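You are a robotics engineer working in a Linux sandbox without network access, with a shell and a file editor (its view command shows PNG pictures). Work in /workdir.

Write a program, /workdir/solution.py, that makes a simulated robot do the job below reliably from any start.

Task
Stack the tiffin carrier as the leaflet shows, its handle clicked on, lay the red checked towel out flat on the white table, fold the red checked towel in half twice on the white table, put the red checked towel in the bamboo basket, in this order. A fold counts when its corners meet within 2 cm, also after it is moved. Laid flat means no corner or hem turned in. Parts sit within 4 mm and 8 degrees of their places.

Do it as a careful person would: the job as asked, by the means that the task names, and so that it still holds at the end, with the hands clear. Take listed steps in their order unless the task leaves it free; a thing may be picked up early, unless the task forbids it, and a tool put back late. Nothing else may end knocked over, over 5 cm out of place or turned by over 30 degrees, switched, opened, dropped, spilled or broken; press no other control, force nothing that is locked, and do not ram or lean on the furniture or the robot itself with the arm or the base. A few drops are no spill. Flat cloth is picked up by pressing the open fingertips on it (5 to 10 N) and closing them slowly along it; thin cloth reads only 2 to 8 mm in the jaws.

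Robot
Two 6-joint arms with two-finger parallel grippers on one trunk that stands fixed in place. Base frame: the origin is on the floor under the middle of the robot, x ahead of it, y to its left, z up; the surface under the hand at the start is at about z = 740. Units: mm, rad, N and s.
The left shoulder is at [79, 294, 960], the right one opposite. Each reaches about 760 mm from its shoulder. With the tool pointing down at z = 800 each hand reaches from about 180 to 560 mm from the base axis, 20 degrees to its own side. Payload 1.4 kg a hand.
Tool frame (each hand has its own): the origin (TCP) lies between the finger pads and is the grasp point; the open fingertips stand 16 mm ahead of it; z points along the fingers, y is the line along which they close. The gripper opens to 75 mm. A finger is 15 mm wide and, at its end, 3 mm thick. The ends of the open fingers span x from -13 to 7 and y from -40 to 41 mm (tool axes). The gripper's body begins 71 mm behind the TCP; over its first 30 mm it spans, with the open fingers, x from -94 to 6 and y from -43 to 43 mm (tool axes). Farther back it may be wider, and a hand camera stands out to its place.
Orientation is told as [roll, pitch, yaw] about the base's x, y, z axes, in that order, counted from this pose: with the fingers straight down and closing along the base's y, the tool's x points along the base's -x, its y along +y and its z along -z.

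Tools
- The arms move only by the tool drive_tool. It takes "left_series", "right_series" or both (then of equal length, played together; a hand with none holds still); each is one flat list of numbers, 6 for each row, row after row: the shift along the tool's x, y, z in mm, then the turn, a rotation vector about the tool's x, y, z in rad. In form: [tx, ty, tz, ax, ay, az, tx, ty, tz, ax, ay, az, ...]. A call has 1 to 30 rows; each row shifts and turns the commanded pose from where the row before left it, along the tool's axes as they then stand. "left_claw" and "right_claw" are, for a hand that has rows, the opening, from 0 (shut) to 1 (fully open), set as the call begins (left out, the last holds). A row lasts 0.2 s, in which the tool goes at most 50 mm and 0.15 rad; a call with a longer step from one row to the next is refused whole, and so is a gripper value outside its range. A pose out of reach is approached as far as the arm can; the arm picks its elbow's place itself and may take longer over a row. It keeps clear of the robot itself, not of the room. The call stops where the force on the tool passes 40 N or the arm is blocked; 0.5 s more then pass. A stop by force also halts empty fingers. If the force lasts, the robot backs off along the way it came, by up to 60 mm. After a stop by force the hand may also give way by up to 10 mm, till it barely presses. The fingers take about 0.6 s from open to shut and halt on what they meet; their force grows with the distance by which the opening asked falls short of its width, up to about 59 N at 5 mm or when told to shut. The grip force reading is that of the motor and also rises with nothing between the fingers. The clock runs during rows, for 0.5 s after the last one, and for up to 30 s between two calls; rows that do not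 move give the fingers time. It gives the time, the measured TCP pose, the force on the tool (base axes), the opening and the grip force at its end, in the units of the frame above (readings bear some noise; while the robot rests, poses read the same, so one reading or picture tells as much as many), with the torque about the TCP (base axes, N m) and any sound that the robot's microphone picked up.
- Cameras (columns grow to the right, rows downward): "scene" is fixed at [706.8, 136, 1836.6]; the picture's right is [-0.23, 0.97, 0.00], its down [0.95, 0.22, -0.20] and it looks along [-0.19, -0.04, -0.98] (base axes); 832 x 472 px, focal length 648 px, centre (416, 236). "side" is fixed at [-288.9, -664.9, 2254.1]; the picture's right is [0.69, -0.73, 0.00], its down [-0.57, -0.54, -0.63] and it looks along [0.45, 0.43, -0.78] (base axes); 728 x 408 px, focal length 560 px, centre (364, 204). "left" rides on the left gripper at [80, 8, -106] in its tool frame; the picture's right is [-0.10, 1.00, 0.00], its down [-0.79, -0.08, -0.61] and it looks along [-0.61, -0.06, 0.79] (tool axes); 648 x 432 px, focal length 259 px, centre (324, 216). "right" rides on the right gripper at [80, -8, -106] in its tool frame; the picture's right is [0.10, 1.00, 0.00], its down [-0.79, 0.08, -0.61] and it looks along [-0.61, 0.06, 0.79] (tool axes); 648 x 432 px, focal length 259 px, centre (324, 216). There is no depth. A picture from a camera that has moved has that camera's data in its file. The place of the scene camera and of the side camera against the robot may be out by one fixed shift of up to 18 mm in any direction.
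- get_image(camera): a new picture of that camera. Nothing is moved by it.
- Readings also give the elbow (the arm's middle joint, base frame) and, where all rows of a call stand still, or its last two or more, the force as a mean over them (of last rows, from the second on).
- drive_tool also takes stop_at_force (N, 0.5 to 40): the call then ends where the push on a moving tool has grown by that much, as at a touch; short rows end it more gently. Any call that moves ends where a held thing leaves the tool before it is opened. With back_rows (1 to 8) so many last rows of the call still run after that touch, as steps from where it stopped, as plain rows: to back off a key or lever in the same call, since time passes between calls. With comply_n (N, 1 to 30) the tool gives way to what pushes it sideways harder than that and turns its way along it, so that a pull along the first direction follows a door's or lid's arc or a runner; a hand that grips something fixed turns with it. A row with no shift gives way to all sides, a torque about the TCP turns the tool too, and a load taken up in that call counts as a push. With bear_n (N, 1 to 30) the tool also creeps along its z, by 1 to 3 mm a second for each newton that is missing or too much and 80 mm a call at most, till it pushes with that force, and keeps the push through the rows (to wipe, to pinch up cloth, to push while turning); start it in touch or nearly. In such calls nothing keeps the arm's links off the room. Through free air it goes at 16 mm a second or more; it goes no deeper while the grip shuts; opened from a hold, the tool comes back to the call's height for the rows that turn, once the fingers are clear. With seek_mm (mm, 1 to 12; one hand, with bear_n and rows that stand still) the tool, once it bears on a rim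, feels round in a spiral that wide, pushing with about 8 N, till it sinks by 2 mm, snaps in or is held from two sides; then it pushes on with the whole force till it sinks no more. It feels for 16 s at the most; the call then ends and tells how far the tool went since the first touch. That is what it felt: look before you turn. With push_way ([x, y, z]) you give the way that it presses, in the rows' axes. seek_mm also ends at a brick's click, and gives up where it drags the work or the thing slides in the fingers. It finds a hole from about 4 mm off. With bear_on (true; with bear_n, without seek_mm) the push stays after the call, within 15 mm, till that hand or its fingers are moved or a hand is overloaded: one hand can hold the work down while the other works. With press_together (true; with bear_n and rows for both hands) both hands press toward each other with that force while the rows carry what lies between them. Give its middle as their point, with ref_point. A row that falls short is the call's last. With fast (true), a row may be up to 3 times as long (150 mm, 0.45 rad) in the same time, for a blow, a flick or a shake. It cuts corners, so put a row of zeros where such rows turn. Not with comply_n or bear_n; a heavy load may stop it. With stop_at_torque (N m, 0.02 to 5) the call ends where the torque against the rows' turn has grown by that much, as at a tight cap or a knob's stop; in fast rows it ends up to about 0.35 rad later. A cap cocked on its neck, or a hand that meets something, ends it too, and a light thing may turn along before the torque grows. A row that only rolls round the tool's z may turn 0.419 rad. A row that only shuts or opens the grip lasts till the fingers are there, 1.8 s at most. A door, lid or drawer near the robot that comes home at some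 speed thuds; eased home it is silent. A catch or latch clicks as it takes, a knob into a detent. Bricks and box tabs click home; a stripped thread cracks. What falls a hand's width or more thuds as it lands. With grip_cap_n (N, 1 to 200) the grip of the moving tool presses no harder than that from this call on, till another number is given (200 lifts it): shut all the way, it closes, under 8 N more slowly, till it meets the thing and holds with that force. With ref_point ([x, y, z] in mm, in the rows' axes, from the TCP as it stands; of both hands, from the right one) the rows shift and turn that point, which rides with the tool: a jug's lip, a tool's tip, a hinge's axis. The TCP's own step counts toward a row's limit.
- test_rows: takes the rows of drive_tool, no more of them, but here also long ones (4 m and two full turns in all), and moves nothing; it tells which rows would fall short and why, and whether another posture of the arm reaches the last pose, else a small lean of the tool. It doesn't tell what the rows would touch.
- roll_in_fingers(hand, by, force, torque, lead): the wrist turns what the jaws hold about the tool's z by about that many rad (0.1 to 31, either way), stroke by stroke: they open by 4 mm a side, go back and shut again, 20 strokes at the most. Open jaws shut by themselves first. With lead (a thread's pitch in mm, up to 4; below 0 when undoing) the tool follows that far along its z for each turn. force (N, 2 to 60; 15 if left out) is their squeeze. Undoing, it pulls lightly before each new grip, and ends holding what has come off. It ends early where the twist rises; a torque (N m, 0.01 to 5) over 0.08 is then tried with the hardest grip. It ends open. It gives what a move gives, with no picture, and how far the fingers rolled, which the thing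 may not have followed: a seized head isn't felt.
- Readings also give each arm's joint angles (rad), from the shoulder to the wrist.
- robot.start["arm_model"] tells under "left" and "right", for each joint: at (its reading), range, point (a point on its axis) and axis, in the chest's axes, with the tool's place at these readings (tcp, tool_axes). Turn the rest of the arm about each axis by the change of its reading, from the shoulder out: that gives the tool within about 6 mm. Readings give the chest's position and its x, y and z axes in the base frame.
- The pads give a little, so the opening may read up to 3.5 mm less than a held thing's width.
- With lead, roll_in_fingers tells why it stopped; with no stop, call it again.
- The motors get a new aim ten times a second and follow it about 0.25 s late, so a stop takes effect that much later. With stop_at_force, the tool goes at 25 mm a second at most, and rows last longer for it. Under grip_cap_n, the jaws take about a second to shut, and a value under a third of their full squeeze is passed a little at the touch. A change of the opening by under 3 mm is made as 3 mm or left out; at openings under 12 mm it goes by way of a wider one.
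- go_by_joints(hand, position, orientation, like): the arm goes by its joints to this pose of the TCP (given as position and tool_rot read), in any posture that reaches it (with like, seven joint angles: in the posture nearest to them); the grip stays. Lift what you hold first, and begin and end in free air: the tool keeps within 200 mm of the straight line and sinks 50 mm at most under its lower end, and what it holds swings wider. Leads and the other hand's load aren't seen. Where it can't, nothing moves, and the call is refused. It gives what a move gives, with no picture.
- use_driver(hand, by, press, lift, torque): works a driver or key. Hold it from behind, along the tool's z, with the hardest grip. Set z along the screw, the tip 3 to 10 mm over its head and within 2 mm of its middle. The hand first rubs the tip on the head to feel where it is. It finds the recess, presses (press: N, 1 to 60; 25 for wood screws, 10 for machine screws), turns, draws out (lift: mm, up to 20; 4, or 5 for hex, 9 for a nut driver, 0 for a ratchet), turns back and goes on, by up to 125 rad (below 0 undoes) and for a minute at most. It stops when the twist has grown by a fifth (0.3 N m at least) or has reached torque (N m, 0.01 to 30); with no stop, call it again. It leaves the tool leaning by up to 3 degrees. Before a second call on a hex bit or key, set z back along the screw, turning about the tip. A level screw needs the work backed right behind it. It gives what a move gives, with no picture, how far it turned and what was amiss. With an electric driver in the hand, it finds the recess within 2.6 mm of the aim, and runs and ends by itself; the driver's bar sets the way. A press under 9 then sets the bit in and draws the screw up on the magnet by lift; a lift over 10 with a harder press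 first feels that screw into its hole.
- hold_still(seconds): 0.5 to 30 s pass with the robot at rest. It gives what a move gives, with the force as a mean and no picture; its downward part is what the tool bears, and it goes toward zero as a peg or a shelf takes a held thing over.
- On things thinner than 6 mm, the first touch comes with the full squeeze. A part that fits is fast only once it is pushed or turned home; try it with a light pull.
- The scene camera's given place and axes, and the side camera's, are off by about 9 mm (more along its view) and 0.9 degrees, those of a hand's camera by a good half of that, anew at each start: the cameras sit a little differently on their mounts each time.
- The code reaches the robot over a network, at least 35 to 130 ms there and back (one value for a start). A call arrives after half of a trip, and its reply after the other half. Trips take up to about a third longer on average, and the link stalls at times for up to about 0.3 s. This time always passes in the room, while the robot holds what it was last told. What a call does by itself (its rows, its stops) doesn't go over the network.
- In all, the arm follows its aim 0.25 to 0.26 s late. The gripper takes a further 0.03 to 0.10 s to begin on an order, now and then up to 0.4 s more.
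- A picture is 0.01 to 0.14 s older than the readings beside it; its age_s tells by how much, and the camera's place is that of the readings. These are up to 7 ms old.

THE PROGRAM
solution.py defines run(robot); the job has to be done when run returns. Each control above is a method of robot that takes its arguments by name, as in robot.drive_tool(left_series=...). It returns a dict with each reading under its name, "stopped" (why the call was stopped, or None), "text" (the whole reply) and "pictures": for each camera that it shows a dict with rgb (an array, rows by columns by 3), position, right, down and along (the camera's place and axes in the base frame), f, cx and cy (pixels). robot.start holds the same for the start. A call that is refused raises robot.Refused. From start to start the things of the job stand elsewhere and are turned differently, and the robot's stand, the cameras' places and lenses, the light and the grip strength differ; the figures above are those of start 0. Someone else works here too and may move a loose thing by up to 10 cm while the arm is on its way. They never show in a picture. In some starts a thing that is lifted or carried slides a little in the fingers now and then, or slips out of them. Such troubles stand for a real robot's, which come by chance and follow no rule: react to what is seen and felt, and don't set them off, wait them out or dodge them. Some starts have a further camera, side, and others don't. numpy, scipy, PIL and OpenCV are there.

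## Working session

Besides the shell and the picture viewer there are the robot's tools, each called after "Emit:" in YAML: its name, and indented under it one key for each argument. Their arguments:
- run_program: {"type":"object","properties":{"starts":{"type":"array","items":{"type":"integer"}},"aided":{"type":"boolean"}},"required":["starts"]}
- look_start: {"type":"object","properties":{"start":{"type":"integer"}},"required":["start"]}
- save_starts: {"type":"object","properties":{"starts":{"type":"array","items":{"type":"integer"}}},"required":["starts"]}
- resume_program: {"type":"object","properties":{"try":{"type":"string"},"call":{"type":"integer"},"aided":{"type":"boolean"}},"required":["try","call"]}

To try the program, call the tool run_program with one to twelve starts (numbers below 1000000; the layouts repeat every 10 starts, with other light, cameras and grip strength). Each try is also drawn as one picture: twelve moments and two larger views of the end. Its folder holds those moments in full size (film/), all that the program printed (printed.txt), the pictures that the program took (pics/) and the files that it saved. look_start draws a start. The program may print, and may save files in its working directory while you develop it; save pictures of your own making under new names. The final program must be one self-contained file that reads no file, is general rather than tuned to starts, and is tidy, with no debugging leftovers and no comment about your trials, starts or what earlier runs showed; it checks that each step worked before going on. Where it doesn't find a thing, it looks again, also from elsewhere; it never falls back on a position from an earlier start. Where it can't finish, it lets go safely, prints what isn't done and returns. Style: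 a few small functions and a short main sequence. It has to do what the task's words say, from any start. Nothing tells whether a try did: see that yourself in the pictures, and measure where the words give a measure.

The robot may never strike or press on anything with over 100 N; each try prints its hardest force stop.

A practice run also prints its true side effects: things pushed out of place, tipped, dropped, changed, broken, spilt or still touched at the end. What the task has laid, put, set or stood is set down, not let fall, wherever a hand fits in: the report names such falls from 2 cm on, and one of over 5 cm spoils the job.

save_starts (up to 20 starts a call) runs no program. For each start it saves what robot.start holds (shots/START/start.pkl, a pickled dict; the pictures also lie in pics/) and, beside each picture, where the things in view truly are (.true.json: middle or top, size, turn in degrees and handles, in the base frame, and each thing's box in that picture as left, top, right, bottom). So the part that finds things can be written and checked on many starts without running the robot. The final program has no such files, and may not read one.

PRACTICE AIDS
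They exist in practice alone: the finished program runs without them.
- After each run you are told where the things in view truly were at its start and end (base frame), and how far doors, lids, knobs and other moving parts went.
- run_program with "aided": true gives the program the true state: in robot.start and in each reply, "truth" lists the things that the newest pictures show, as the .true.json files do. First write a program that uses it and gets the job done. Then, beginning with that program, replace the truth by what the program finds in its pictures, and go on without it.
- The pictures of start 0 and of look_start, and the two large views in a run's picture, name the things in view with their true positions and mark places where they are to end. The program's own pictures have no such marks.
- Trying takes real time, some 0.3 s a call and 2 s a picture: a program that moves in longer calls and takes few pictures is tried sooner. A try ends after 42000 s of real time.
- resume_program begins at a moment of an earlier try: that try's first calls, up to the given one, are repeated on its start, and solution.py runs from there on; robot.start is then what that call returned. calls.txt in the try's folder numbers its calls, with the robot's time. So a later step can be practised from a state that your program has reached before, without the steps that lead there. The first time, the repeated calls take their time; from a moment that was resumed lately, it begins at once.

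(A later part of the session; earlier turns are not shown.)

```bash
cd /workdir; ls; wc -l src/*; cat src/80_towel*; cat src/90_main*
```

```text
dev
my
pics
runs
shots
solution.py
src
start0
    92 src/10_geometry.py
   115 src/20_model.py
   248 src/30_view.py
   191 src/40_arm.py
   306 src/50_parts.py
   396 src/60_tiffin.py
   332 src/70_cloth.py
   429 src/80_towel.py
    73 src/90_main.py
  2182 total
# ---------------------------------------------------------------- laying the towel flat

TRUE_CORNER = 0.5       # the least quality of a corner that is trusted


def find_towel(scene):
    """Search the free part of the table with the right hand's camera."""
    park(scene, scene.rig.left)
    for depth, aside in ((170, -60), (170, -300), (330, -150), (20, -150), (300, 120)):
        try:
            return see_towel(scene, scene.rig.right, scene.spot(depth, aside))
        except Trouble:
            continue
    raise Trouble("the towel is not in sight")


def trail(scene, arm):
    """Let the towel hang from one hand and lay it out behind the hand; its lowest corner comes to lie in the open."""
    way = ((0, 420), (150, 420), (-250, 25), (-330, 12)) if arm is scene.rig.right else ((0, 420), (-170, 400), (110, 15))
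    stations = [{arm: carrying(arm, scene.spot(140, aside), height, -0.4 * arm.side)} for aside, height in way]
    carry(scene, [lifted(scene, 400 if fingertips(arm)[1] > scene.frame[1, 3] - 150 else 200), *stations[:2]], still=2)
    carry(scene, stations[2:])


def spread(scene, yaw):
    """Lift the towel with both hands, part them until it holds them back, and lay it on the table."""
    def part(by):
        carry(scene, [{arm: shift(0, arm.side * by / 2, 0) @ arm.pose for arm in scene.rig.arms}], pace=8)
        return by

    carry(scene, [lifted(scene, 100), abreast(scene, max(span(scene), 215), yaw, 150, 350)], still=2)
    asked = span(scene)
    while asked < min(span(scene) + 35, 480):
        asked += part(24)
    taut = max(span(scene) - 10, 210)
    note('span', taut)
    part(taut - asked)
    station = functools.partial(abreast, scene, taut, yaw, slant=np.interp(taut, (320, 360), (0, 0.22)))
    lay_over_edge(scene, station, min(345, 690 - taut), np.clip(taut + 50, 315, 335), 10)


def can_take(scene, arm, spot, other, along_hem=True):
    """Whether a hand can pinch at a spot while the other hand is at another place."""
    reaches = np.linspace(arm.base[:2], spot.place, 30), np.linspace(scene.rig.other(arm).base[:2], other, 30)
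    return cdist(*reaches).min() > 215 and pinching(scene, arm, spot, other - spot.place if along_hem else None, PINCH + 5) is not None


def first_holds(outline):
    """Where to begin with a crumpled towel: on the hems that leave a true corner, as far as they lie straight, or at any corner."""
    for corner in outline.corners():
        index = outline.index(corner.place)
        for steps in (55, -55, 45, -45, 35, -35) if corner.quality > TRUE_CORNER else ():
            leg = outline.stretch(*sorted((index, index + steps + 14 * np.sign(steps))))
            normal = left_of(unit(leg[-1] - leg[0]))
            if np.ptp(leg @ normal) < 9:
                yield Spot(outline.stretch(index + steps, index + steps + 1)[0], normal[None], 0.0)
        yield corner


def corners_near(scene, arm, place):
    corners = see_towel(scene, arm, place, looks=1).corners()
    if not corners:
        raise Trouble("no corner of the towel is in sight")
    return corners


def unfold(scene, outline):
    """Find two neighbouring corners of the crumpled towel and spread it by them.

    Held anywhere, the towel hangs with a corner lowest, and held by its hem, with a far one. Held by that hem
    and that corner, it hangs with a neighbour of that corner lowest.
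    """
    left, right = scene.rig.arms
    untried = (spot for spot in first_holds(outline) if all(norm(spot.place - place) > 8 for place in scene.holds))
    spot = next((spot for spot in untried if pinching(scene, right, spot, width=PINCH + 5) is not None), None)
    if spot is None:
        scene.holds.clear()
        raise Trouble("the towel is out of reach")
    scene.holds.append(spot.place)
    for _ in range(3):
        pinch(scene, right, spot)
        trail(scene, right)
        held = fingertips(right)
        spot = max(corners_near(scene, left, scene.spot(140, 20)), key=lambda spot: norm(spot.place - held))
        if norm(spot.place - held) > 290 and can_take(scene, left, spot, held, along_hem=False):
            break
        let_lie(scene, [right])
        park(scene, left)
    else:
        return
    pinch(scene, left, spot)
    spread(scene, 0.9)
    let_lie(scene, [right])
    held = fingertips(left)
    spot = min(corners_near(scene, right, scene.spot(100, -70)), key=lambda spot: spot.place[0] - 30 * spot.quality)
    if 235 < norm(spot.place - held) < 370 and can_take(scene, right, spot, held):
        pinch(scene, right, spot, held - spot.place)
        spread(scene, 1.1)
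    let_lie(scene, scene.holding)


def hem_ends(scene, outline):
    """The best two ends of a long straight hem that the hands can take, the left one first; None if there are none."""
    pairs = []
    for start, end in itertools.permutations(outline.corners(), 2):
        first, last = outline.index(start.place), outline.index(end.place)
        hem, way = outline.stretch(first, first + (last - first) % len(outline.points) + 1), end.place - start.place
        if max(start.quality, end.quality) > TRUE_CORNER and 245 < norm(way) < 380 and abs((hem - start.place) @ left_of(unit(way))).max() < 28:
            pairs.append((start.quality + end.quality - 0.3 * unit(way)[1], (start, end) if way[1] < 0 else (end, start)))
    return next((pair for _, pair in sorted(pairs, key=lambda item: -item[0])
                 if all(can_take(scene, arm, spot, other.place) for arm, spot, other in zip(scene.rig.arms, pair, pair[::-1]))), None)


def take_hem(scene, ends):
    pinch(scene, scene.rig.right, ends[1], ends[0].place - ends[1].place)
    pinch(scene, scene.rig.left, ends[0], ends[1].place - ends[0].place)


def smooth_out(scene, box):
    """Take the last creases out of the open towel.

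    It is lifted by its near hem, set down far out and drawn in until that hem hangs over the table's edge. Then it
    is slid back onto the table by its far corners.
    """
    arms = scene.rig.arms
    take_hem(scene, box.corners[:2])
    station, hang = functools.partial(abreast, scene, span(scene), 1.4), span(scene) - 22
    carry(scene, [lifted(scene, 80), station(150, hang + 40), station(350, hang + 25)], still=2)
    carry(scene, [station(270, hang - 45), station(90, 110), station(overhang(scene, station, -30, 30), 30)], pace=18)
    let_lie(scene, arms)
    starts = [spot.place + 16 * spot.normals.sum(0) for spot in closer_corners(scene, find_towel(scene).box().corners[2:])]
    apart = norm(starts[0] - starts[1]) + 6
    drag(scene, starts, [scene.spot(apart + 34, aside) for aside in (140, 140 - apart)])


def closer_corners(scene, corners):
    """Corners that lie left and right in turn, each as the hand on its side sees it from nearby."""
    for arm, spot in zip(itertools.cycle(scene.rig.arms), corners):
        park(scene, scene.rig.other(arm))
        yield look_closer(scene, arm, spot)


def is_square(box, least, unequal, stray):
    note('box', box.middle, box.sizes, box.stray, [spot.quality for spot in box.corners])
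    return box.sizes.min() > least and np.ptp(box.sizes) < unequal and box.stray < stray


def lies_open(box):
    """Whether the towel is roughly square, with the whole of its near hem in the open."""
    left, right = box.corners[:2]
    return is_square(box, 240, 70, 70) and min(left.quality, right.quality) > (0.2 if norm(left.place - right.place) > 315 else TRUE_CORNER)


def lies_flat(scene):
    """Whether the towel is a clean square with its four corners in the open; each is ironed and looked at from nearby."""
    scene.towel = box = find_towel(scene).box()
    keep_state(scene)  # DEBUG
    if not is_square(box, 15.4 * STRIPE, 15, 22):
        return False
    for arm, indices in zip(scene.rig.arms, ((0, 2), (1, 3))):
        park(scene, scene.rig.other(arm))
        for index in indices:
            iron(scene, arm, look_closer(scene, arm, box.corners[index]))
            box.corners[index] = look_closer(scene, arm, box.corners[index])
            if box.corners[index].quality == 0:
                return False
    return True


def lay_flat(scene):
    """Work on the towel until it lies flat before the robot."""
    outline = find_towel(scene)
    for _ in range(9):
        for _ in range(4):
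            ends = hem_ends(scene, outline)
            if ends is None:
                break
            take_hem(scene, ends)
            spread(scene, 1.3)
            let_lie(scene, scene.rig.arms)
            outline = find_towel(scene)
            if lies_open(outline.box()):
                smooth_out(scene, outline.box())
                if lies_flat(scene):
                    return
                outline = find_towel(scene)
        unfold(scene, outline)
        outline = find_towel(scene)
    raise Trouble("the towel does not lie flat")


# ---------------------------------------------------------------- folding the towel

FOUR_LAYERS = 2.85      # the least that the jaws read with four layers of cloth in them
RIDGE_LEAN = 0.35       # how far a hand leans along the ridge that it holds, to reach the middle of the table
RIDGE_SLOPE = 0.25      # how steeply a ridge rises toward the end at which it was begun
HANG = 188.0            # how high the towel is held to hang free in quarters
GRIP_ASIDE = 8.0        # how far from its middle, toward the loose corners, the last crease is held


def corners_meet(scene, arm, place, stripes, height):
    """Whether the folded towel is a clean rectangle of so many stripes, with its top lying smooth and square."""
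    outline = see_towel(scene, arm, place, height=height)
    scene.towel = box = outline.box()
    note('FOLD', box.middle, box.sizes, height, box.stray, box.sizes.min() > 100 and [100 * x for x in outline.checks(box)[:2]])
    keep_state(scene)  # DEBUG
    if abs(box.sizes - STRIPE * np.array(stripes)).max() > 20 or not box.stray < 25:
        return False
    regularity, skews, widths = outline.checks(box)
    longer, wider = box.sizes / widths[1] / stripes - 1
    return -0.09 < longer < 0.044 and -0.03 < wider < 0.02 and regularity > 0.6 and abs(skews - [0, 0.01]).max() < 0.047


def fold_once(scene):
    """Lift the towel by the middles of its side hems, so that it hangs in half, and lay it down."""
    left, right = scene.rig.arms
    flat = scene.towel
    for arm, corners in ((right, flat.corners[1::2]), (left, flat.corners[::2])):
        near, far = (look_closer(scene, arm, spot).place for spot in corners)
        note('hem', near, far, norm(far - near), flat.sizes[0])
        inward = -arm.side * left_of(unit(far - near))
        pinch(scene, arm, Spot((near + far) / 2 - 1.5 * unit(far - near), inward[None], 0.0), inward)
    station = functools.partial(abreast, scene, span(scene), 1.3)
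    carry(scene, [lifted(scene, 60), station(170, flat.sizes[0] / 2 + 23)])
    lay_over_edge(scene, station, flat.sizes[0] / 2 + 23, flat.sizes[0] / 2 + 13, 8)
    let_lie(scene, scene.rig.arms)
    park(scene, left)
    if not corners_meet(scene, right, scene.spot(115, 0), (8, 16), 4):
        raise Trouble("the corners of the first fold do not meet")


def raise_ridge(scene, arm, strip):
    """Raise a ridge across the middle of the strip, and hold it at its own middle.

    Only next to the crease does the lower layer come up too, so the ridge is begun there.
    """
    def at(ahead, height):
        return touching(strip.middle + [ahead, 0.5] @ strip.axes, height + level(scene, arm), bearing(strip.axes[0]), RIDGE_LEAN)

    places = np.linspace(strip.sizes[0] / 2 - 15, 0, 4)
    gather(scene, arm, at(places[0], 5), 62, 9.5, thickness=2.6)
    for here, there, height in zip(places, places[1:], (14, 14, 18)):
        arm.move(at(here, 36), pace=10)
        for deeper in (0, 4):
            arm.grip(26, 1)
            arm.move(at(there, height - deeper), pace=10, within=2.5)
            arm.grip(0, 1)
            note('walk', arm.opening, arm.look().n)
            if arm.opening > FOUR_LAYERS:
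                break
        else:
            raise Trouble("the fingers do not catch both layers of the towel")


def holds_middle(scene, arm, strip):
    """Whether the strip's two ends lie equally far from the hand that holds its ridge."""
    outline = Outline([arm.look()], scene.edge, 4)
    ahead, aside = strip.axes @ (outline.points[~outline.cut_off] - fingertips(arm)).T
    ends = aside[abs(ahead) < 6] - 1.5
    note('ends', ends.max(initial=0) + ends.min(initial=0))
    return abs(ends.max(initial=0) + ends.min(initial=0)) < 17


def fold_again(scene):
    """Lift the strip by a ridge across its middle, so that it hangs in half, and lay it down between the two arms."""
    (left, right), strip = scene.rig.arms, scene.towel
    station, aside = functools.partial(dangling, scene, right, RIDGE_LEAN - RIDGE_SLOPE), min(50 - scene.spot(0, 0)[1], 135)
    raise_ridge(scene, right, strip)
    if not holds_middle(scene, right, strip):
        raise Trouble("the towel is not held by its middle")
    carry(scene, [station(strip.middle, HANG, bearing(strip.axes[0]))], pace=15, still=1)
    right.look()  # DEBUG
    lay_over_edge(scene, lambda depth, height: station(scene.spot(depth, aside), height, np.pi / 2), HANG, 134, 10)
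    let_lie(scene, [right])
    note('LANDED')
    park(scene, right)
    place = scene.spot(80, aside)
    packet = see_towel(scene, left, place, height=8).box()
    iron(scene, left, Spot(packet.middle - packet.sizes / 2 @ packet.axes, packet.axes, 0.0), thickness=8)
    if not corners_meet(scene, left, place, (8, 8), 8):
        raise Trouble("the corners of the second fold do not meet")


def by_crease(scene, axes, place, height):
    """A station of the left hand with its fingers in line with the last crease, or as nearly so as its wrist turns."""
    arm = scene.rig.left
    return dangling(scene, arm, 0.0, place, height, min(bearing(axes[1]), bearing(place + [0, 60] - arm.base[:2]) + 1.88))


def find_crease(scene):
    """The place on the folded towel's last crease by which it is to be held, and the towel's axes."""
    arm = scene.rig.left
    packet = see_towel(scene, arm, scene.towel.middle, distance=400, height=10).box()
    place = packet.middle + [packet.sizes[0] / 2, -GRIP_ASIDE] @ packet.axes
    travel(arm, by_crease(scene, packet.axes, place - 13 * packet.axes[0], 75)[arm], scene.around(arm), claw=0)
    outline = Outline([arm.look()], scene.edge, 10)
    ahead, aside = packet.axes @ (outline.points[~outline.cut_off] - place).T
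    crease = ahead[(abs(ahead) < 35) & (abs(aside) < 50)]
    if not len(crease):
        raise Trouble("the towel is not where it was")
    note('crease', np.median(crease), len(crease), np.ptp(crease))
    return place + np.median(crease) * packet.axes[0], packet.axes


def catch_crease(scene):
    """Catch the folded towel by both faces of its raised crease; a press on it would drag its top layer along.

    Gives the place of the grip and the towel's axes.
    """
    arm = scene.rig.left
    for inside, height in ((11.5, 10), (11.5, 9), (10, 8), (9, 6), (11, 4)):
        crease, axes = find_crease(scene)
        place = crease - inside * axes[0]
        straddle(scene, arm, by_crease(scene, axes, place, height + level(scene, arm))[arm], 46)
        arm.look()  # DEBUG
        arm.grip(20, 1)
        arm.grip(0, 1)
        note('took', arm.opening, arm.look().n)
        if arm.opening > FOUR_LAYERS - 0.2:
            return place, axes
        let_lie(scene, [arm])
    raise Trouble("the fingers do not catch the folded towel")


def lift_by_crease(scene, place, axes):
    way = (-15, 70), (-55, 135), (-90, HANG + 12)
    carry(scene, [by_crease(scene, axes, place + ahead * axes[0], height) for ahead, height in way], pace=15)
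    scene.rig.left.look()  # DEBUG


def even_out(scene):
    """Lay down the towel that hangs by its last crease, and let its layers settle between the open fingers before they close again.

    Gives the place of the grip and the towel's axes.
    """
    def station(depth, height):
        return by_crease(scene, np.eye(2), scene.spot(depth, 130), height)

    arm = scene.rig.left
    lay_over_edge(scene, station, HANG + 10, 160, 10)
    arm.settle(station(160, 8.5 + level(scene, arm))[arm], 2)
    arm.grip(12, 8)
    note('LANDED', arm.look().n)
    arm.grip(0, 1)
    note('took', arm.opening, arm.look().n)
    if arm.opening < FOUR_LAYERS - 0.2:
        raise Trouble("the fingers do not catch the folded towel")
    return fingertips(arm), np.eye(2)


# ---------------------------------------------------------------- the basket

BASKET_SIZE, BASKET_HEIGHT = 225.0, 35.0


def basket_in(scene, view, near, within):
    """The basket's pose, or None: a square of tan with the bare table around it."""
    points = grid(np.arange(100, 860, 2.0), np.arange(150, 900, 2.0), TABLE + BASKET_HEIGHT)
    on_table = apply(inv(scene.edge), points)[..., 0] > 80
    possible = on_table & (norm(points[..., :2] - near, axis=-1) < within)
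    colours = np.log(view.sample(view.rgb, points) + 0.05)
    seen = colours[on_table & view.sees(points)]
    red, green, blue = np.moveaxis(colours - np.median(seen[seen[:, 2] > np.percentile(seen[:, 2], 60)], 0), -1, 0)
    towel = cv2.dilate((view.sample(redness(view), points) > 0.25).astype(np.uint8), disk(25))
    tan = np.where((green - blue > 0.16) & (red > green), 1, -1) * view.sees(points) * (towel == 0)
    x, y = 2.0 * np.mgrid[-90:91, -90:91]
    found = []
    for yaw in np.arange(-np.pi / 4, np.pi / 4, 0.02):
        beyond = np.maximum(abs(x * np.cos(yaw) + y * np.sin(yaw)), abs(y * np.cos(yaw) - x * np.sin(yaw))) - BASKET_SIZE / 2
        border = -np.sign(beyond) * (abs(beyond) < 12)
        _, score, _, (column, row) = cv2.minMaxLoc(cv2.filter2D(tan.astype(np.float32), -1, border / abs(border).sum()) * possible)
        found.append((score, standing(points[row, column], yaw)))
    score, pose = max(found, key=lambda item: item[0])
    note('basket', score, pose)
    return pose if score > 0.3 else None


def find_basket(scene):
    for place in ((450, 550), (330, 650), (600, 450)):
        basket = basket_in(scene, look_at(scene, scene.rig.left, np.array(place), 420), place, 350)
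        if basket is not None:
            return basket
    raise Trouble("the basket is not in sight")


def way_in(scene, basket):
    """Stations that lower the hanging towel before the table and draw it into the basket; edge and rim comb it straight."""
    before = max(-100, NEAREST - scene.edge[0, 3]) - scene.depth(basket[:2, 3])
    way = (before, 200), (before, 100), (-110, 85), (-20, 85), (30, 50), (72, 14)
    return [by_crease(scene, basket[:2, :2].T, apply(basket, [ahead, -GRIP_ASIDE, 0])[:2], height) for ahead, height in way]


def put_in_basket(scene):
    """Carry the folded towel past the near side of the carrier, and lay it in the basket with the same side up."""
    arm, basket = scene.rig.left, find_basket(scene)
    lift_by_crease(scene, *catch_crease(scene))
    lift_by_crease(scene, *even_out(scene))
    near = max(scene.spot(-60, 0)[0], NEAREST)
    places = [np.array([near, scene.frame[1, 3] + aside]) for aside in (-90, 60)]
    carry(scene, [by_crease(scene, np.eye(2), place, 200) for place in places] + way_in(scene, basket)[:1], still=1)
    seen = basket_in(scene, arm.look(), basket[:2, 3], 115)
    if seen is not None and norm((seen - basket)[:2, 3]) > 25:
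        basket = seen
    stations = way_in(scene, basket)
    carry(scene, stations[:1], pace=20, still=2)
    carry(scene, stations[1:], pace=19)
    arm.look()  # DEBUG
    let_lie(scene, [arm])
    if not corners_meet(scene, arm, basket[:2, 3], (8, 8), 12):
        raise Trouble("the towel's corners have come apart")
    if abs(apply(inv(find_basket(scene)), np.r_[scene.towel.middle, TABLE])).max() > (BASKET_SIZE - scene.towel.sizes.min()) / 2:
        raise Trouble("the towel does not lie in the basket")


def fetch_back(scene):
    """If the towel has come to the basket in disorder, bring it back to the free part of the table."""
    if scene.towel is None or scene.towel.middle[1] < scene.frame[1, 3]:
        return
    arm, basket = scene.rig.left, find_basket(scene)
    packet = see_towel(scene, arm, basket[:2, 3], height=12).box()
    inside = np.clip(apply(inv(basket), np.r_[packet.middle, TABLE]) + [40, 25, 0], -45, 45)
    place = apply(basket, inside)[:2]
    gather(scene, arm, carrying(arm, place, 12 + level(scene, arm), bearing(place - arm.base[:2])), 60, 9.5)
    carry(scene, [{arm: carrying(arm, place, 380)}])
    scene.towel = None
    near = scene.spot(0, 0)[0]
    carry(scene, [{arm: carrying(arm, np.array([near, y]), 420)} for y in (place[1], scene.frame[1, 3], scene.frame[1, 3] - 150)])
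    put_towel_down(scene)

# ---------------------------------------------------------------- the job

def let_go(scene, arm):
    """Put back what the hand holds, open it and lift it clear."""
    part = arm.held
    try:
        if part and arm.opening > 0.8 and (arm.pose @ inv(arm.hold))[2, 3] > part.pose[2, 3] + 5:
            if in_frame(scene, arm.pose @ inv(arm.hold)):
                lift_off_rods(arm)
            travel(arm, raised(part.pose, 60) @ arm.hold, scene.obstacles(part))
            set_down(arm, part.pose)
    except Trouble:
        lowest = apply(arm.pose @ inv(arm.hold), part.body)[:, 2].min()
        arm.move(raised(arm.pose, TABLE - lowest), pace=10, stop_at_force=16)
    if arm.held or arm.opening < 10:
        release(arm, np.zeros(3))
    rise(arm, 240)


def put_towel_down(scene):
    """Open the hands that hold the towel; if it hangs from them, the last one lays it on the table first."""
    holding = [arm for arm in scene.rig.arms if arm in scene.holding and arm.opening > 0.4]
    last = holding[-1:] if any(arm.pose[2, 3] > TABLE + 60 for arm in holding) else []
    if scene.holding and span(scene) < 300:
        scene.rig.right.move(scene.rig.right.eased(shift(0, span(scene) - 300, 10) @ scene.rig.right.pose), pace=15)
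    for arm in set(scene.holding) - set(last):
        let_lie(scene, [arm])
        park(scene, arm)
    for arm in last:
        try:
            trail(scene, arm)
        except Trouble:
            travel(arm, carrying(arm, scene.spot(250, 0), 40), scene.around(arm))
        let_lie(scene, [arm])


def persist(scene, steps, tries):
    """Do some steps in their order; after a mishap, let go and begin them again."""
    for remaining in reversed(range(tries)):
        try:
            for step in steps:
                note('STEP', step.__name__)
                step(scene)
                scene.done.add(step)
            return
        except (Trouble, scene.rig.robot.Refused) as trouble:
            note('TROUBLE', trouble, [f.name for f in _tb.extract_tb(trouble.__traceback__)][1:])
            scene.done -= set(steps)
            for clear_up in [put_towel_down] * 2 + [functools.partial(let_go, arm=arm) for arm in scene.rig.arms]:
                with contextlib.suppress(Trouble, scene.rig.robot.Refused):
                    clear_up(scene)
            scene.holding = []
            if not remaining:
                raise
            print(f"Beginning again: {trouble}.")


JOB = {stack_carrier: "stacking the tiffin carrier", lay_flat: "laying the towel flat", fold_once: "the first fold",
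       fold_again: "the second fold", put_in_basket: "putting the towel in the basket"}


def run(robot):
    scene = Scene(Rig(robot))
    try:
        persist(scene, [survey, stack_carrier], tries=8)
        keep_state(scene)  # DEBUG
        persist(scene, [fetch_back, lay_flat, fold_once, fold_again, put_in_basket], tries=16)
        for arm in scene.rig.arms:
            park(scene, arm)
    except (Trouble, robot.Refused) as trouble:
        print(f"Stopped: {trouble}. Not done:", ", ".join(name for step, name in JOB.items() if step not in scene.done))
```

```bash
cd /workdir; cat src/70_cloth.py; cat src/40_arm.py
```

```text
# ---------------------------------------------------------------- seeing the towel

CELL = 1.5      # the size of a cell in maps of the table
STRIPE = 20.9   # the width of the stripes that make the towel's checks

# A place on the towel's outline, the inward normals of the one or two hems there, and how surely it is a flat corner.
Spot = collections.namedtuple("Spot", "place normals quality")

# A rectangle with its axes (ahead, to the left), how far the outline strays from it, and the outline's
# corners: near left, near right, far left, far right.
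Box = collections.namedtuple("Box", "middle axes sizes stray corners")


def heading(angle):
    return np.array([np.cos(angle), np.sin(angle)])


def left_of(vector):
    return vector @ np.array([[0, 1], [-1, 0]])


def redness(view):
    """How red each pixel is; wood and bamboo do not count."""
    red, green, blue = np.moveaxis(np.log(cv2.GaussianBlur(view.rgb, (0, 0), 0.9) + 0.05), -1, 0)
    return red - green - 1.5 * np.maximum(green - blue - 0.1, 0)


def table_map(views, layer, points):
    """A layer of several pictures laid out over the table, each cell from the nearest camera that sees it."""
    weights = np.array([view.sees(points) / norm(points - view.eye, axis=-1) for view in views])
    values = np.array([view.sample(layer(view), points) for view in views])
    seen = weights.max(0) > 0
    return np.take_along_axis(values, weights.argmax(0)[None], 0)[0] * seen, seen


class Outline:
    """The towel's outline on the table as some views show it; its points run anticlockwise, 2 mm apart."""

    def __init__(self, views, edge, height=2.0):
        self.origin = np.array([180.0, np.clip(views[0].eye[1], -100, 300) - 500])
        cells = grid(np.arange(0, 620, CELL), np.arange(0, 1000, CELL), TABLE + height) + np.r_[self.origin, 0]
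        red, seen = table_map(views, redness, cells)
        self.red = cv2.morphologyEx(np.maximum(red, 0), cv2.MORPH_TOPHAT, disk(35))
        tinged = (apply(inv(edge), cells)[..., 0] < 3) | (height > 2)     # the floor and the shadow of a fold are as red as the thin hem
        _, labels = cv2.connectedComponents((self.red > np.where(tinged, 0.11, 0.05)).astype(np.uint8))
        mask = np.isin(labels, labels[cv2.erode(self.red, disk(5)) > 0.14]).astype(np.uint8)
        contours = cv2.findContours(cv2.morphologyEx(mask, cv2.MORPH_CLOSE, disk(31)), cv2.RETR_EXTERNAL, cv2.CHAIN_APPROX_NONE)[0]
        if max(map(cv2.contourArea, contours), default=0) < 1000:
            raise Trouble("the towel is not in sight")
        points = gaussian_filter1d(max(contours, key=cv2.contourArea)[:, 0, ::-1] * CELL + self.origin, 1, axis=0, mode="wrap")
        lengths = np.cumsum(norm(points - np.roll(points, 1, 0), axis=1))
        self.points = points[np.searchsorted(lengths, np.arange(0, lengths[-1], 2))]
        self.cut_off = self.at(cv2.erode(seen.astype(np.float32), disk(25)), self.points) < 0.5

    def at(self, layer, places):
        return map_coordinates(layer, np.moveaxis((places - self.origin) / CELL, -1, 0), order=1)

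    def stretch(self, first, last):
        return self.points[np.arange(first, last) % len(self.points)]

    def corner(self, index):
        """The corner that the outline makes at a point. A true one is square, has a red hem on both legs, and checks in line with them."""
        legs = self.stretch(index - 22, index - 2), self.stretch(index + 3, index + 23)
        normals = np.array([left_of(unit(leg[10:].mean(0) - leg[:10].mean(0))) for leg in legs])
        inward = bearing(normals.sum(0))
        square = np.array([heading(inward - np.pi / 4), heading(inward + np.pi / 4)])
        if abs(normals[0] @ normals[1]) > 0.4:
            return Spot(self.points[index], square, 0.0)
        place = np.linalg.solve(normals, [leg.mean(0) @ normal + 1 for leg, normal in zip(legs, normals)])
        hem = min(np.percentile(np.max([self.at(self.red, leg + d * normal) for d in (0, 1.5, 3)], 0), 15) for leg, normal in zip(legs, normals))
        checks = np.sqrt(self.at(self.red, place + grid(np.arange(4, 46, 2), np.arange(4, 46, 2), 0)[..., :2] @ inv(normals).T) + 0.1)
        stray = checks - checks.mean(0) - checks.mean(1)[:, None] + checks.mean()
        return Spot(place, square, min(hem / 0.05, 1) * max(1 - 2 * stray.var() / checks.var(), 0.05))

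    def corners(self):
        """All sharp places of the outline, the best first."""
        before, after = (unit(np.roll(self.points, by, 0) - self.points) for by in (18, -18))
        sharpness = np.where((left_of(after) * before).sum(1) > 0, (before * after).sum(1), -1)
        peaks = (sharpness == maximum_filter1d(sharpness, 31, mode="wrap")) & (sharpness > -0.6) & ~self.cut_off
        return sorted(map(self.corner, np.flatnonzero(peaks)), key=lambda spot: -spot.quality)

    def index(self, place):
        return norm(self.points - place, axis=1).argmin()

    def box(self):
        """The rectangle that the outline runs along."""
        ways = bearing((np.roll(self.points, -8, 0) - np.roll(self.points, 8, 0)).T)
        yaw = np.angle(np.exp(4j * ways).sum()) / 4
        axes = np.array([heading(yaw), left_of(heading(yaw))])
        local, sides = self.points @ axes.T, np.round((ways - yaw) / (np.pi / 2)) % 4
        low, high = np.array([[np.median(local[sides == side, axis]) for axis, side in enumerate(pair)] for pair in ((3, 0), (1, 2))])
        middle, sizes = (low + high) / 2, high - low
        corners = [self.corner((local @ way).argmax()) for way in ((-1, 1), (-1, -1), (1, 1), (1, -1))]
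        return Box(middle @ axes, axes, sizes, abs((abs(local - middle) - sizes / 2).max(1)).max(), corners)

    def checks(self, box):
        """How regular the checks in a box are at their worst, how far each set of stripes is turned, and how wide they seem."""
        def covariance(a, b):
            return (cv2.blur(a * b, (21, 21)) - cv2.blur(a, (21, 21)) * cv2.blur(b, (21, 21)))[10:-10, 10:-10]

        local = grid(*(np.arange(-half, half, 2) for half in box.sizes / 2 - [15, 8]), 0)[..., :2]
        red = np.sqrt(self.at(self.red, box.middle + local @ box.axes) + 0.1)
        options = list(itertools.product(np.arange(-0.15, 0.151, 0.01), STRIPE * np.arange(0.95, 1.045, 0.00625)))
        pattern, found = 0, []
        for axis in (0, 1):
            waves = np.exp(1j * np.pi * local @ np.transpose([heading(axis * np.pi / 2 + skew) / width for skew, width in options]))
            strengths = np.tensordot(red - red.mean(), waves.conj())
            best = abs(strengths).argmax()
            pattern += np.tanh(4 * np.cos(np.angle(waves[..., best] * strengths[best])))
            found.append(options[best])
        regularity = covariance(red, pattern) / np.sqrt(covariance(red, red) * covariance(pattern, pattern) + 1e-9)
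        return regularity.min(), *np.transpose(found)


def look_at(scene, arm, place, distance=340):
    """A view from above that has a place in the middle of what the fingers leave free."""
    sight = shift(-arm.mount[:3, 3] - distance * np.array([-0.27, 0, 0.96]))
    poses = [arm.leaning(np.r_[place, TABLE], lean) @ sight for lean in np.arange(-0.25, 0.9, 0.05)]
    travel(arm, next(filter(arm.comfortable, poses), poses[-1]), scene.around(arm), claw=0)
    return arm.look()


def see_towel(scene, arm, place, looks=6, distance=340, height=2.0):
    """Look down at a place, and then wherever the towel goes on beyond what has been seen."""
    views = []
    for _ in range(looks):
        views.append(look_at(scene, arm, place, distance))
        outline = Outline(views, scene.edge, height)
        unseen = outline.points[outline.cut_off]
        if not len(unseen):
            break
        place = unseen[norm(unseen - unseen.mean(0), axis=1).argmin()]
    note('towel' if distance > 300 else 'close', ','.join(str(view.n) for view in views), *[(spot.place, spot.quality) for spot in outline.corners()])
    return outline


# ---------------------------------------------------------------- handling cloth

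PINCH = 46.0        # how far apart the fingertips are put on the cloth
NEAREST = 184.0     # how far ahead the towel must hang to stay clear of the robot's stand


def fingertips(arm):
    return apply(arm.pose, TIP)[:2]


def touching(place, height, yaw, lean, roll=0.0):
    """The pose with the fingertips at a height over the table, closing across the direction `yaw`."""
    return standing(place, yaw, TABLE + height) @ turn("x", roll) @ turn("y", -lean) @ DOWN @ shift(-TIP)


def pinching(scene, arm, spot, ridge=None, width=PINCH):
    """The best pose with both open fingertips on the cloth at a spot, or None. The camera looks along the ridge that they will raise."""
    away = bearing(spot.place - arm.base[:2])
    others = [other.spine(other.pose) for other in scene.holding if other is not arm]
    obstacles = scene.around(arm) if others else scene.obstacles()
    wanted = wrapped(bearing(left_of(spot.normals.sum(0))) + arm.side, np.pi) - arm.side if ridge is None else bearing(ridge)
    options = itertools.product(np.arange(-2.4, 2.41, 0.1), np.arange(0, 0.81, 0.08))
    for off, lean in sorted(options, key=lambda option: abs(option[0]) + option[1] / 3):
        across = left_of(heading(wanted + off))
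        place = spot.place + ((width - 6) / 4 + width / 2 * np.maximum(abs(spot.normals @ across), 0.3)) @ spot.normals
        pose = touching(place, 3, wanted + off, lean)
        if (abs(wanted + off - away) < 2 and scene.depth(place) > width / 2 * abs(across[0]) + 4
                and arm.comfortable(pose) and arm.clearance(pose, obstacles) > 12
                and all(cdist(arm.spine(pose), other).min() > 152 for other in others)):
            return pose
    return None


def look_closer(scene, arm, spot):
    """The spot as the hand's own camera sees it from nearby."""
    outline = see_towel(scene, arm, spot.place + 15 * spot.normals.sum(0), looks=1, distance=240)
    for corner in outline.corners():
        if len(spot.normals) == 2 and corner.quality > 0.3 and norm(corner.place - spot.place) < 40:
            return corner
    place = outline.points[outline.index(spot.place - 20 * spot.normals.sum(0) * (len(spot.normals) - 1))]
    if norm(place - spot.place) > 45:
        raise Trouble("the towel is not where it was")
    return Spot(place, spot.normals, 0.0)


def straddle(scene, arm, pose, width):
    """Come down to a pose with the fingers open, to take hold of the cloth between them."""
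    travel(arm, arm.eased(raised(pose, 47)), scene.around(arm), claw=width)
    arm.move(raised(pose, 11), pace=20, within=4)
    arm.move(pose, pace=5, within=2)
    scene.holding.append(arm)


def gather(scene, arm, pose, width, force=7.5, thickness=0.0):
    """Press the open fingertips on the cloth just under a pose and close them along it.

    If they catch less than `thickness`, they stroke the cloth flat again and close from farther apart.
    """
    straddle(scene, arm, pose, width)
    step = arm.winding(arm.angles, force / 4)
    arm.rig.play({arm: [step] * 4})
    scene.touches[arm].append(apply(arm.pose, TIP)[2] - TABLE)
    arm.look()  # DEBUG
    arm.grip(0, 3 if thickness else 1)
    if arm.opening < thickness:
        note('walk', arm.opening, arm.look().n)
        arm.grip(width + 10, 1)
        arm.look()  # DEBUG
        arm.grip(0, 1)
    arm.rig.play({arm: [-step] * 4})
    note('gather', arm.name, pose, width, arm.opening, arm.look().n)


def level(scene, arm):
    """How much higher than it sees it a hand has felt the table to be."""
    return np.clip(np.percentile(scene.touches[arm][-4:], 40) - 0.5, -4, 6) if len(scene.touches[arm]) > 1 else 0.0


def pinch(scene, arm, spot, ridge=None):
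    """Take hold of the towel at a spot of its outline."""
    for width in PINCH + np.array([0, 5, 11, 18]):
        spot = look_closer(scene, arm, spot)
        pose = pinching(scene, arm, spot, ridge, width)
        if pose is None:
            raise Trouble(f"the towel is out of the {arm.name} hand's reach")
        gather(scene, arm, raised(pose, level(scene, arm)), width)
        if arm.opening > 0.6:
            return
        let_lie(scene, [arm])
    raise Trouble("the fingers do not catch the towel")


def carrying(arm, place, height, yaw=0.0):
    """A pose with the fingertips at a height over a place."""
    return arm.easy(np.r_[place, TABLE + height], np.clip(yaw - bearing(place - arm.base[:2]), -1.8, 1.8)) @ shift(-TIP)


def dangling(scene, arm, lean, place, height, yaw):
    """A station at which a held ridge stays level: the hand leans as it did when it gripped, and only rolls about the ridge."""
    for roll in sorted(np.arange(-0.9, 0.91, 0.06), key=abs):
        pose = touching(place, height, yaw, lean, roll)
        if arm.comfortable(pose) and arm.clearance(pose, scene.obstacles()) > 12:
            return {arm: pose}
    raise Trouble(f"a place is out of the {arm.name} hand's reach")


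def lifted(scene, height):
    return {arm: carrying(arm, fingertips(arm), height, arm.angles[[0, 5]].sum()) for arm in scene.holding}


def span(scene):
    return norm(np.subtract(*map(fingertips, scene.rig.arms)))


def abreast(scene, apart, yaw, depth, height, slant=0.0):
    """Both hands side by side at a depth on the table; the left one stays back by the part `slant` of that depth."""
    back = slant * max(depth, 0)
    across = np.sqrt(apart ** 2 - back ** 2)
    aside = min(across / 2, 140)
    places = scene.spot(depth - back, aside), scene.spot(depth, aside - across)
    yaw = min(yaw, np.interp(apart, (230, 268, 280), (0.45, 0.9, 1.4)))     # turned farther, the wrists would meet
    return {arm: carrying(arm, place, height, -arm.side * yaw) for arm, place in zip(scene.rig.arms, places)}


def carry(scene, stations, pace=25.0, still=0):
    """Lead the hands that hold the towel, in step, through stations that each give a pose for every hand."""
    paths = {arm: [arm.pose] for arm in stations[0]}
    for station in stations:
        count = max(len(arm.line(paths[arm][-1], pose, pace)) for arm, pose in station.items())
        for arm, pose in station.items():
            paths[arm] += [arm.eased(step, 0.62) for step in arm.line(paths[arm][-1], pose, pace, count)]
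    for arm, path in paths.items():
        if not is_free(arm, path[1:], scene.obstacles(), 2):
            raise Trouble(f"the {arm.name} hand finds no free way")
    scene.rig.drive({arm: path[1:] for arm, path in paths.items()}, still=still)
    if any(arm.opening < 0.4 for arm in scene.holding):
        raise Trouble("the towel has slipped out")


def overhang(scene, station, wanted, height):
    """The depth before the table's edge, as near to the wanted one as the robot's stand allows for hands at a height.

    `station` gives the hands' poses for a depth on the table and a height.
    """
    for depth in np.arange(max(wanted, NEAREST - scene.edge[0, 3]), 40, 4):
        if scene.rig.reaches(station(depth - 3, height)):
            return depth
    raise Trouble("there is no room before the table")


def lay_over_edge(scene, station, hang, depth, height):
    """Lower the hanging towel before the table's near edge and draw it onto the table; the edge combs it straight."""
    wanted, wider, low = (-90, 15, 0.4 * hang) if len(scene.holding) == 1 else (-60, 0, 0.5 * hang)
    before = overhang(scene, station, wanted, low)
    carry(scene, [station(before - wider, hang)], still=4)
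    way = (before - wider, 0.75 * hang), (before, low), (0.2 * depth, 0.3 * hang), (depth - 55, height + 14), (depth, height)
    carry(scene, [station(*place) for place in way], pace=12 + hang / 40)


def let_lie(scene, arms):
    """Open the hands and lift them well clear of the cloth."""
    scene.rig.drive({arm: [] for arm in arms}, 20, 1)
    scene.holding = [arm for arm in scene.holding if arm not in arms]
    paths = {arm: [arm.pose] for arm in arms}
    for arm, path in paths.items():
        for _ in range(2):
            path += arm.line(path[-1], arm.eased(raised(path[-1], 55 * (path[-1][2, 3] < TABLE + 150))), count=3)
    scene.rig.drive({arm: path[1:] for arm, path in paths.items()})


def drag(scene, starts, ends):
    """Press the shut fingers of both hands on the cloth and slide it along the table."""
    def station(places, height):
        return {arm: carrying(arm, place, height, -1.3 * arm.side) for arm, place in zip(scene.rig.arms, places)}

    for arm in scene.rig.arms:
        travel(arm, station(starts, 50)[arm], scene.around(arm), claw=0)
        arm.move(station(starts, 8)[arm], pace=15, within=3)
    carry(scene, [station(starts, -7), station(ends, -7)], pace=10)
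    carry(scene, [station(ends, 60)], pace=15)


def iron(scene, arm, corner, thickness=0.0):
    """Flatten a corner's tip if it stands up: the shut fingers pass outward just over the cloth, and press on the tip."""
    def at(inside, height):
        return carrying(arm, corner.place + inside * corner.normals.sum(0), height + thickness + level(scene, arm), -1.3 * arm.side)

    travel(arm, at(36, 45), scene.around(arm), claw=0)
    for inside, height in ((26, 9), (15, 7), (4, 6)):
        arm.move(at(inside, height), pace=12, within=2)
        arm.look()  # DEBUG
    arm.move(at(4, -8), pace=7)
    arm.look()  # DEBUG
    arm.move(at(0, 60), pace=20)


# ---------------------------------------------------------------- moving

class Arm(Linkage):
    """One arm of the robot. All poses given to it and told by it are true ones."""

    def __init__(self, rig, name):
        super().__init__(name)
        self.rig = rig
        self.play = np.zeros(6)
        self.angles = self.joints(self.read_pose())
        self.mount[:3, 3] = apply(inv(self.read_pose()), rig.readings["pictures"][name]["position"])
        self.boxes = np.array([[[-40, -34, -62], [10, 34, -28]],                                    # roots of the fingers
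                               [[-94, -48, -130], [10, 48, -62]],                                   # gripper body
                               [[-110, -65, -280], [20, 65, -130]],                                 # wrist
                               [[0, -14, -150], [80, 14, -105]],                                    # camera stalk
                               [[66, 8 * self.side - 17, -132], [104, 8 * self.side + 17, -92]]])   # camera

    def reading(self, what):
        return self.rig.readings[f"{self.name}_{what}"]

    def read_pose(self):
        roll, pitch, yaw = self.reading("tool_rot")
        return shift(self.reading("position")) @ turn("z", yaw) @ turn("y", pitch) @ turn("x", roll) @ DOWN

    def follow(self):
        angles = self.joints(self.read_pose())
        self.play = np.clip(self.play - (angles - self.angles), -PLAY, PLAY)
        self.angles = angles

    @property
    def pose(self):
        return self.true_pose(self.angles + self.play, self.weight_torques(self.angles + self.faults[:6]), self.faults)

    @property
    def opening(self):
        return self.reading("opening")

    def line(self, start, end, pace=40.0, count=0):
        """Poses along the straight way; a wide turn goes round the side that the wrist allows."""
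        yaw = (self.joints(end) - self.joints(start))[[0, 5]].sum()
        yaw += wrapped(bearing((end @ inv(start))[:2, :2].ravel() @ [[1, 0], [0, -1], [0, 1], [1, 0]]) - yaw)
        rest = step_between(start, turn("z", -yaw) @ end)[3:]
        way = end[:3, 3] - start[:3, 3]
        count = max(count, 1 + int(norm(way) / pace), 1 + int((abs(yaw) + norm(rest)) / 0.135))
        poses = []
        for part in np.arange(1, count + 1) / count:
            pose = turn("z", yaw * part) @ start @ step_pose(np.r_[0, 0, 0, rest * part])
            pose[:3, 3] = start[:3, 3] + way * part
            poses.append(pose)
        return poses

    def sweep(self, start, end, pace=45.0):
        """Poses along the way on which all joints turn evenly."""
        error = self.shoulder_error(self.faults)
        first, last = (self.joints(inv(error) @ pose) for pose in (start, end))
        poses = [error @ self.links(q)[-1] for q in np.linspace(first, last, 9)]
        steps = np.array([step_between(a, b) for a, b in zip(poses, poses[1:])])
        count = 1 + int(8 * max(norm(steps[:, :3], axis=1).max() / pace, norm(steps[:, 3:], axis=1).max() / 0.135))
        return [error @ self.links(q)[-1] for q in np.linspace(first, last, count + 1)[1:]]

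    def through(self, poses, pace=40.0):
        return [pose for start, end in zip(poses, poses[1:]) for pose in self.line(start, end, pace)]

    def rows(self, path):
        poses = [self.read_pose()] + [self.links(self.motor_angles(pose) - self.play)[-1] for pose in path]
        return [step_between(start, end) for start, end in zip(poses, poses[1:])]

    def clearance(self, pose, obstacles):
        """The gap between forearm and hand, fingertips aside, and the obstacles or the table."""
        middles, halves = self.boxes.mean(1), np.diff(self.boxes, axis=1)[:, 0] / 2
        gaps = np.maximum(abs(apply(inv(pose), obstacles)[:, None] - middles) - halves, 0)
        lowest = apply(pose, middles)[:, 2] - halves @ abs(pose[2, :3])
        forearm = np.linspace(*self.links(self.joints(pose))[2:4, :3, 3], 7)
        return min(norm(gaps, axis=-1).min(), cdist(forearm, obstacles).min() - 35, lowest.min() - TABLE + 12)

    def run(self, path, claw=None, still=0, **options):
        return self.rig.drive({self: path}, claw, still, **options)

    def move(self, pose, pace=40.0, within=None, **options):
        """Go straight to a pose; with `within`, correct the soft joints' error down to that many mm."""
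        self.run(self.line(self.pose, pose, pace), **options)
        if within:
            self.settle(pose, within)

    def settle(self, pose, within):
        for attempt in range(8):
            error = step_between(self.pose, pose)
            if norm(error[:3]) < within and norm(error[3:]) * 100 < within:
                return
            if attempt > 4 and norm(error[:3]) > 8:
                raise Trouble(f"the {self.name} hand is blocked")
            self.run(self.line(self.pose, self.pose @ step_pose(error * (0.9 if attempt < 2 else 0.6))))

    def grip(self, opening, still=3, **options):
        return self.run([], opening, still, **options)

    def press(self, force, still=12):
        """Push straight down with this force."""
        self.run([], still=still, bear_n=force, push_way=(-self.pose[2, :3]).tolist())

    def look(self):
        picture = self.rig.robot.get_image(camera=self.name)["pictures"][self.name]
        return View(self, picture, self.opening, self.play)


class Rig:
    """The robot with its two arms."""

    def __init__(self, robot):
        self.robot, self.readings, self.heard = robot, robot.start, ""
        self.left, self.right = self.arms = Arm(self, "left"), Arm(self, "right")

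    def other(self, arm):
        return self.arms[arm is self.left]

    def reaches(self, poses):
        """Whether the robot itself would let the hands go straight to these poses."""
        series = {f"{arm.name}_series": np.ravel(arm.rows([pose])).tolist() for arm, pose in poses.items()}
        return "robot's body" not in self.robot.test_rows(**series)["text"]

    def drive(self, paths, claw=None, still=0, **options):
        """Follow paths of equal length, one for each arm named; True at a touch. `claw` is an opening in mm."""
        if any(arm.leeway(pose) < -0.03 for arm, path in paths.items() for pose in path):
            raise Trouble("a move is out of reach")
        return self.play({arm: arm.rows(path) for arm, path in paths.items()}, claw, still, **options)

    def play(self, steps, claw=None, still=0, **options):
        rows = {arm: steps[arm] + [np.zeros(6)] * still for arm in steps}
        for first in range(0, max(map(len, rows.values())), 30):
            aims = {arm: functools.reduce(np.matmul, map(step_pose, rows[arm][first:first + 30]), arm.read_pose()) for arm in rows}
            for arm in rows:
                options[f"{arm.name}_series"] = np.ravel(rows[arm][first:first + 30]).tolist()
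                if claw is not None:
                    options[f"{arm.name}_claw"] = claw / 75
            self.readings = self.robot.drive_tool(**options)
            self.heard += str(self.readings.get("heard", ""))
            for arm in self.arms:
                arm.follow()
            if self.readings["stopped"] and "stop_at_force" in options:
                return True
            if self.readings["stopped"]:
                raise Trouble(self.readings["stopped"])
            if "out of reach" in self.readings["text"] and any(norm((arm.read_pose() - aim)[:3, 3]) > 45 for arm, aim in aims.items()):
                raise Trouble("a hand has not got to its place")
        return False


def is_free(arm, path, obstacles, gap=8.0):
    return all(arm.leeway(pose) > 0.02 and arm.clearance(pose, obstacles) > gap for pose in path)


def route(arm, start, end, obstacles, load=()):
    """A way on which the hand, its fingertips and the points of its load pass above the obstacles."""
    points = np.vstack([TIP + [0, -25, 0], TIP, TIP + [0, 25, 0], *load])

    def passes(pose):
        offsets = apply(pose, points)[:, None] - obstacles
        return not ((norm(offsets[..., :2], axis=-1) < 22) & (offsets[..., 2] < 6)).any()

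    def lifted(pose, height, inward):
        if height <= pose[2, 3] and not inward:
            return pose
        return arm.eased(shift(unit((arm.base - pose[:3, 3])[:2]) * inward, max(0, height - pose[2, 3])) @ pose)

    gap = min(10, arm.clearance(start, obstacles) - 1, arm.clearance(end, obstacles) - 1)
    detours = sorted(itertools.product((0, 110, 170, 215, 250, 275), (0, 40, 90, 150), (0, 40, 90, 150)), key=sum)
    for connect, (height, first, second) in itertools.product((arm.line, arm.sweep), detours):
        up, down = lifted(start, TABLE + height, first), lifted(end, TABLE + height, second)
        if is_free(arm, (up, down), obstacles, gap):
            fine, path = (arm.line(start, up, pace) * (up is not start) + connect(up, down, pace)
                          + arm.line(down, end, pace) * (down is not end) for pace in (15, 30 if len(load) else 45))
            if is_free(arm, fine, obstacles, gap) and all(map(passes, fine[1:-2])):
                return path
    return None


def travel(arm, pose, obstacles, claw=None, within=None):
    path = route(arm, arm.pose, pose, obstacles, apply(inv(arm.hold), arm.held.body) if arm.held else ())
    if path is None:
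        raise Trouble(f"the {arm.name} hand finds no free way")
    arm.run(path, claw)
    if within:
        arm.settle(pose, within)


def rise(arm, height):
    """Go straight up to a height over the table, or as far as the arm reaches."""
    poses = (arm.eased(raised(arm.pose, lift)) for lift in np.arange(20, TABLE + height + 20 - arm.pose[2, 3], 20))
    arm.run(arm.through([arm.pose, *itertools.takewhile(lambda pose: arm.leeway(pose) > 0.03, poses)]))
```

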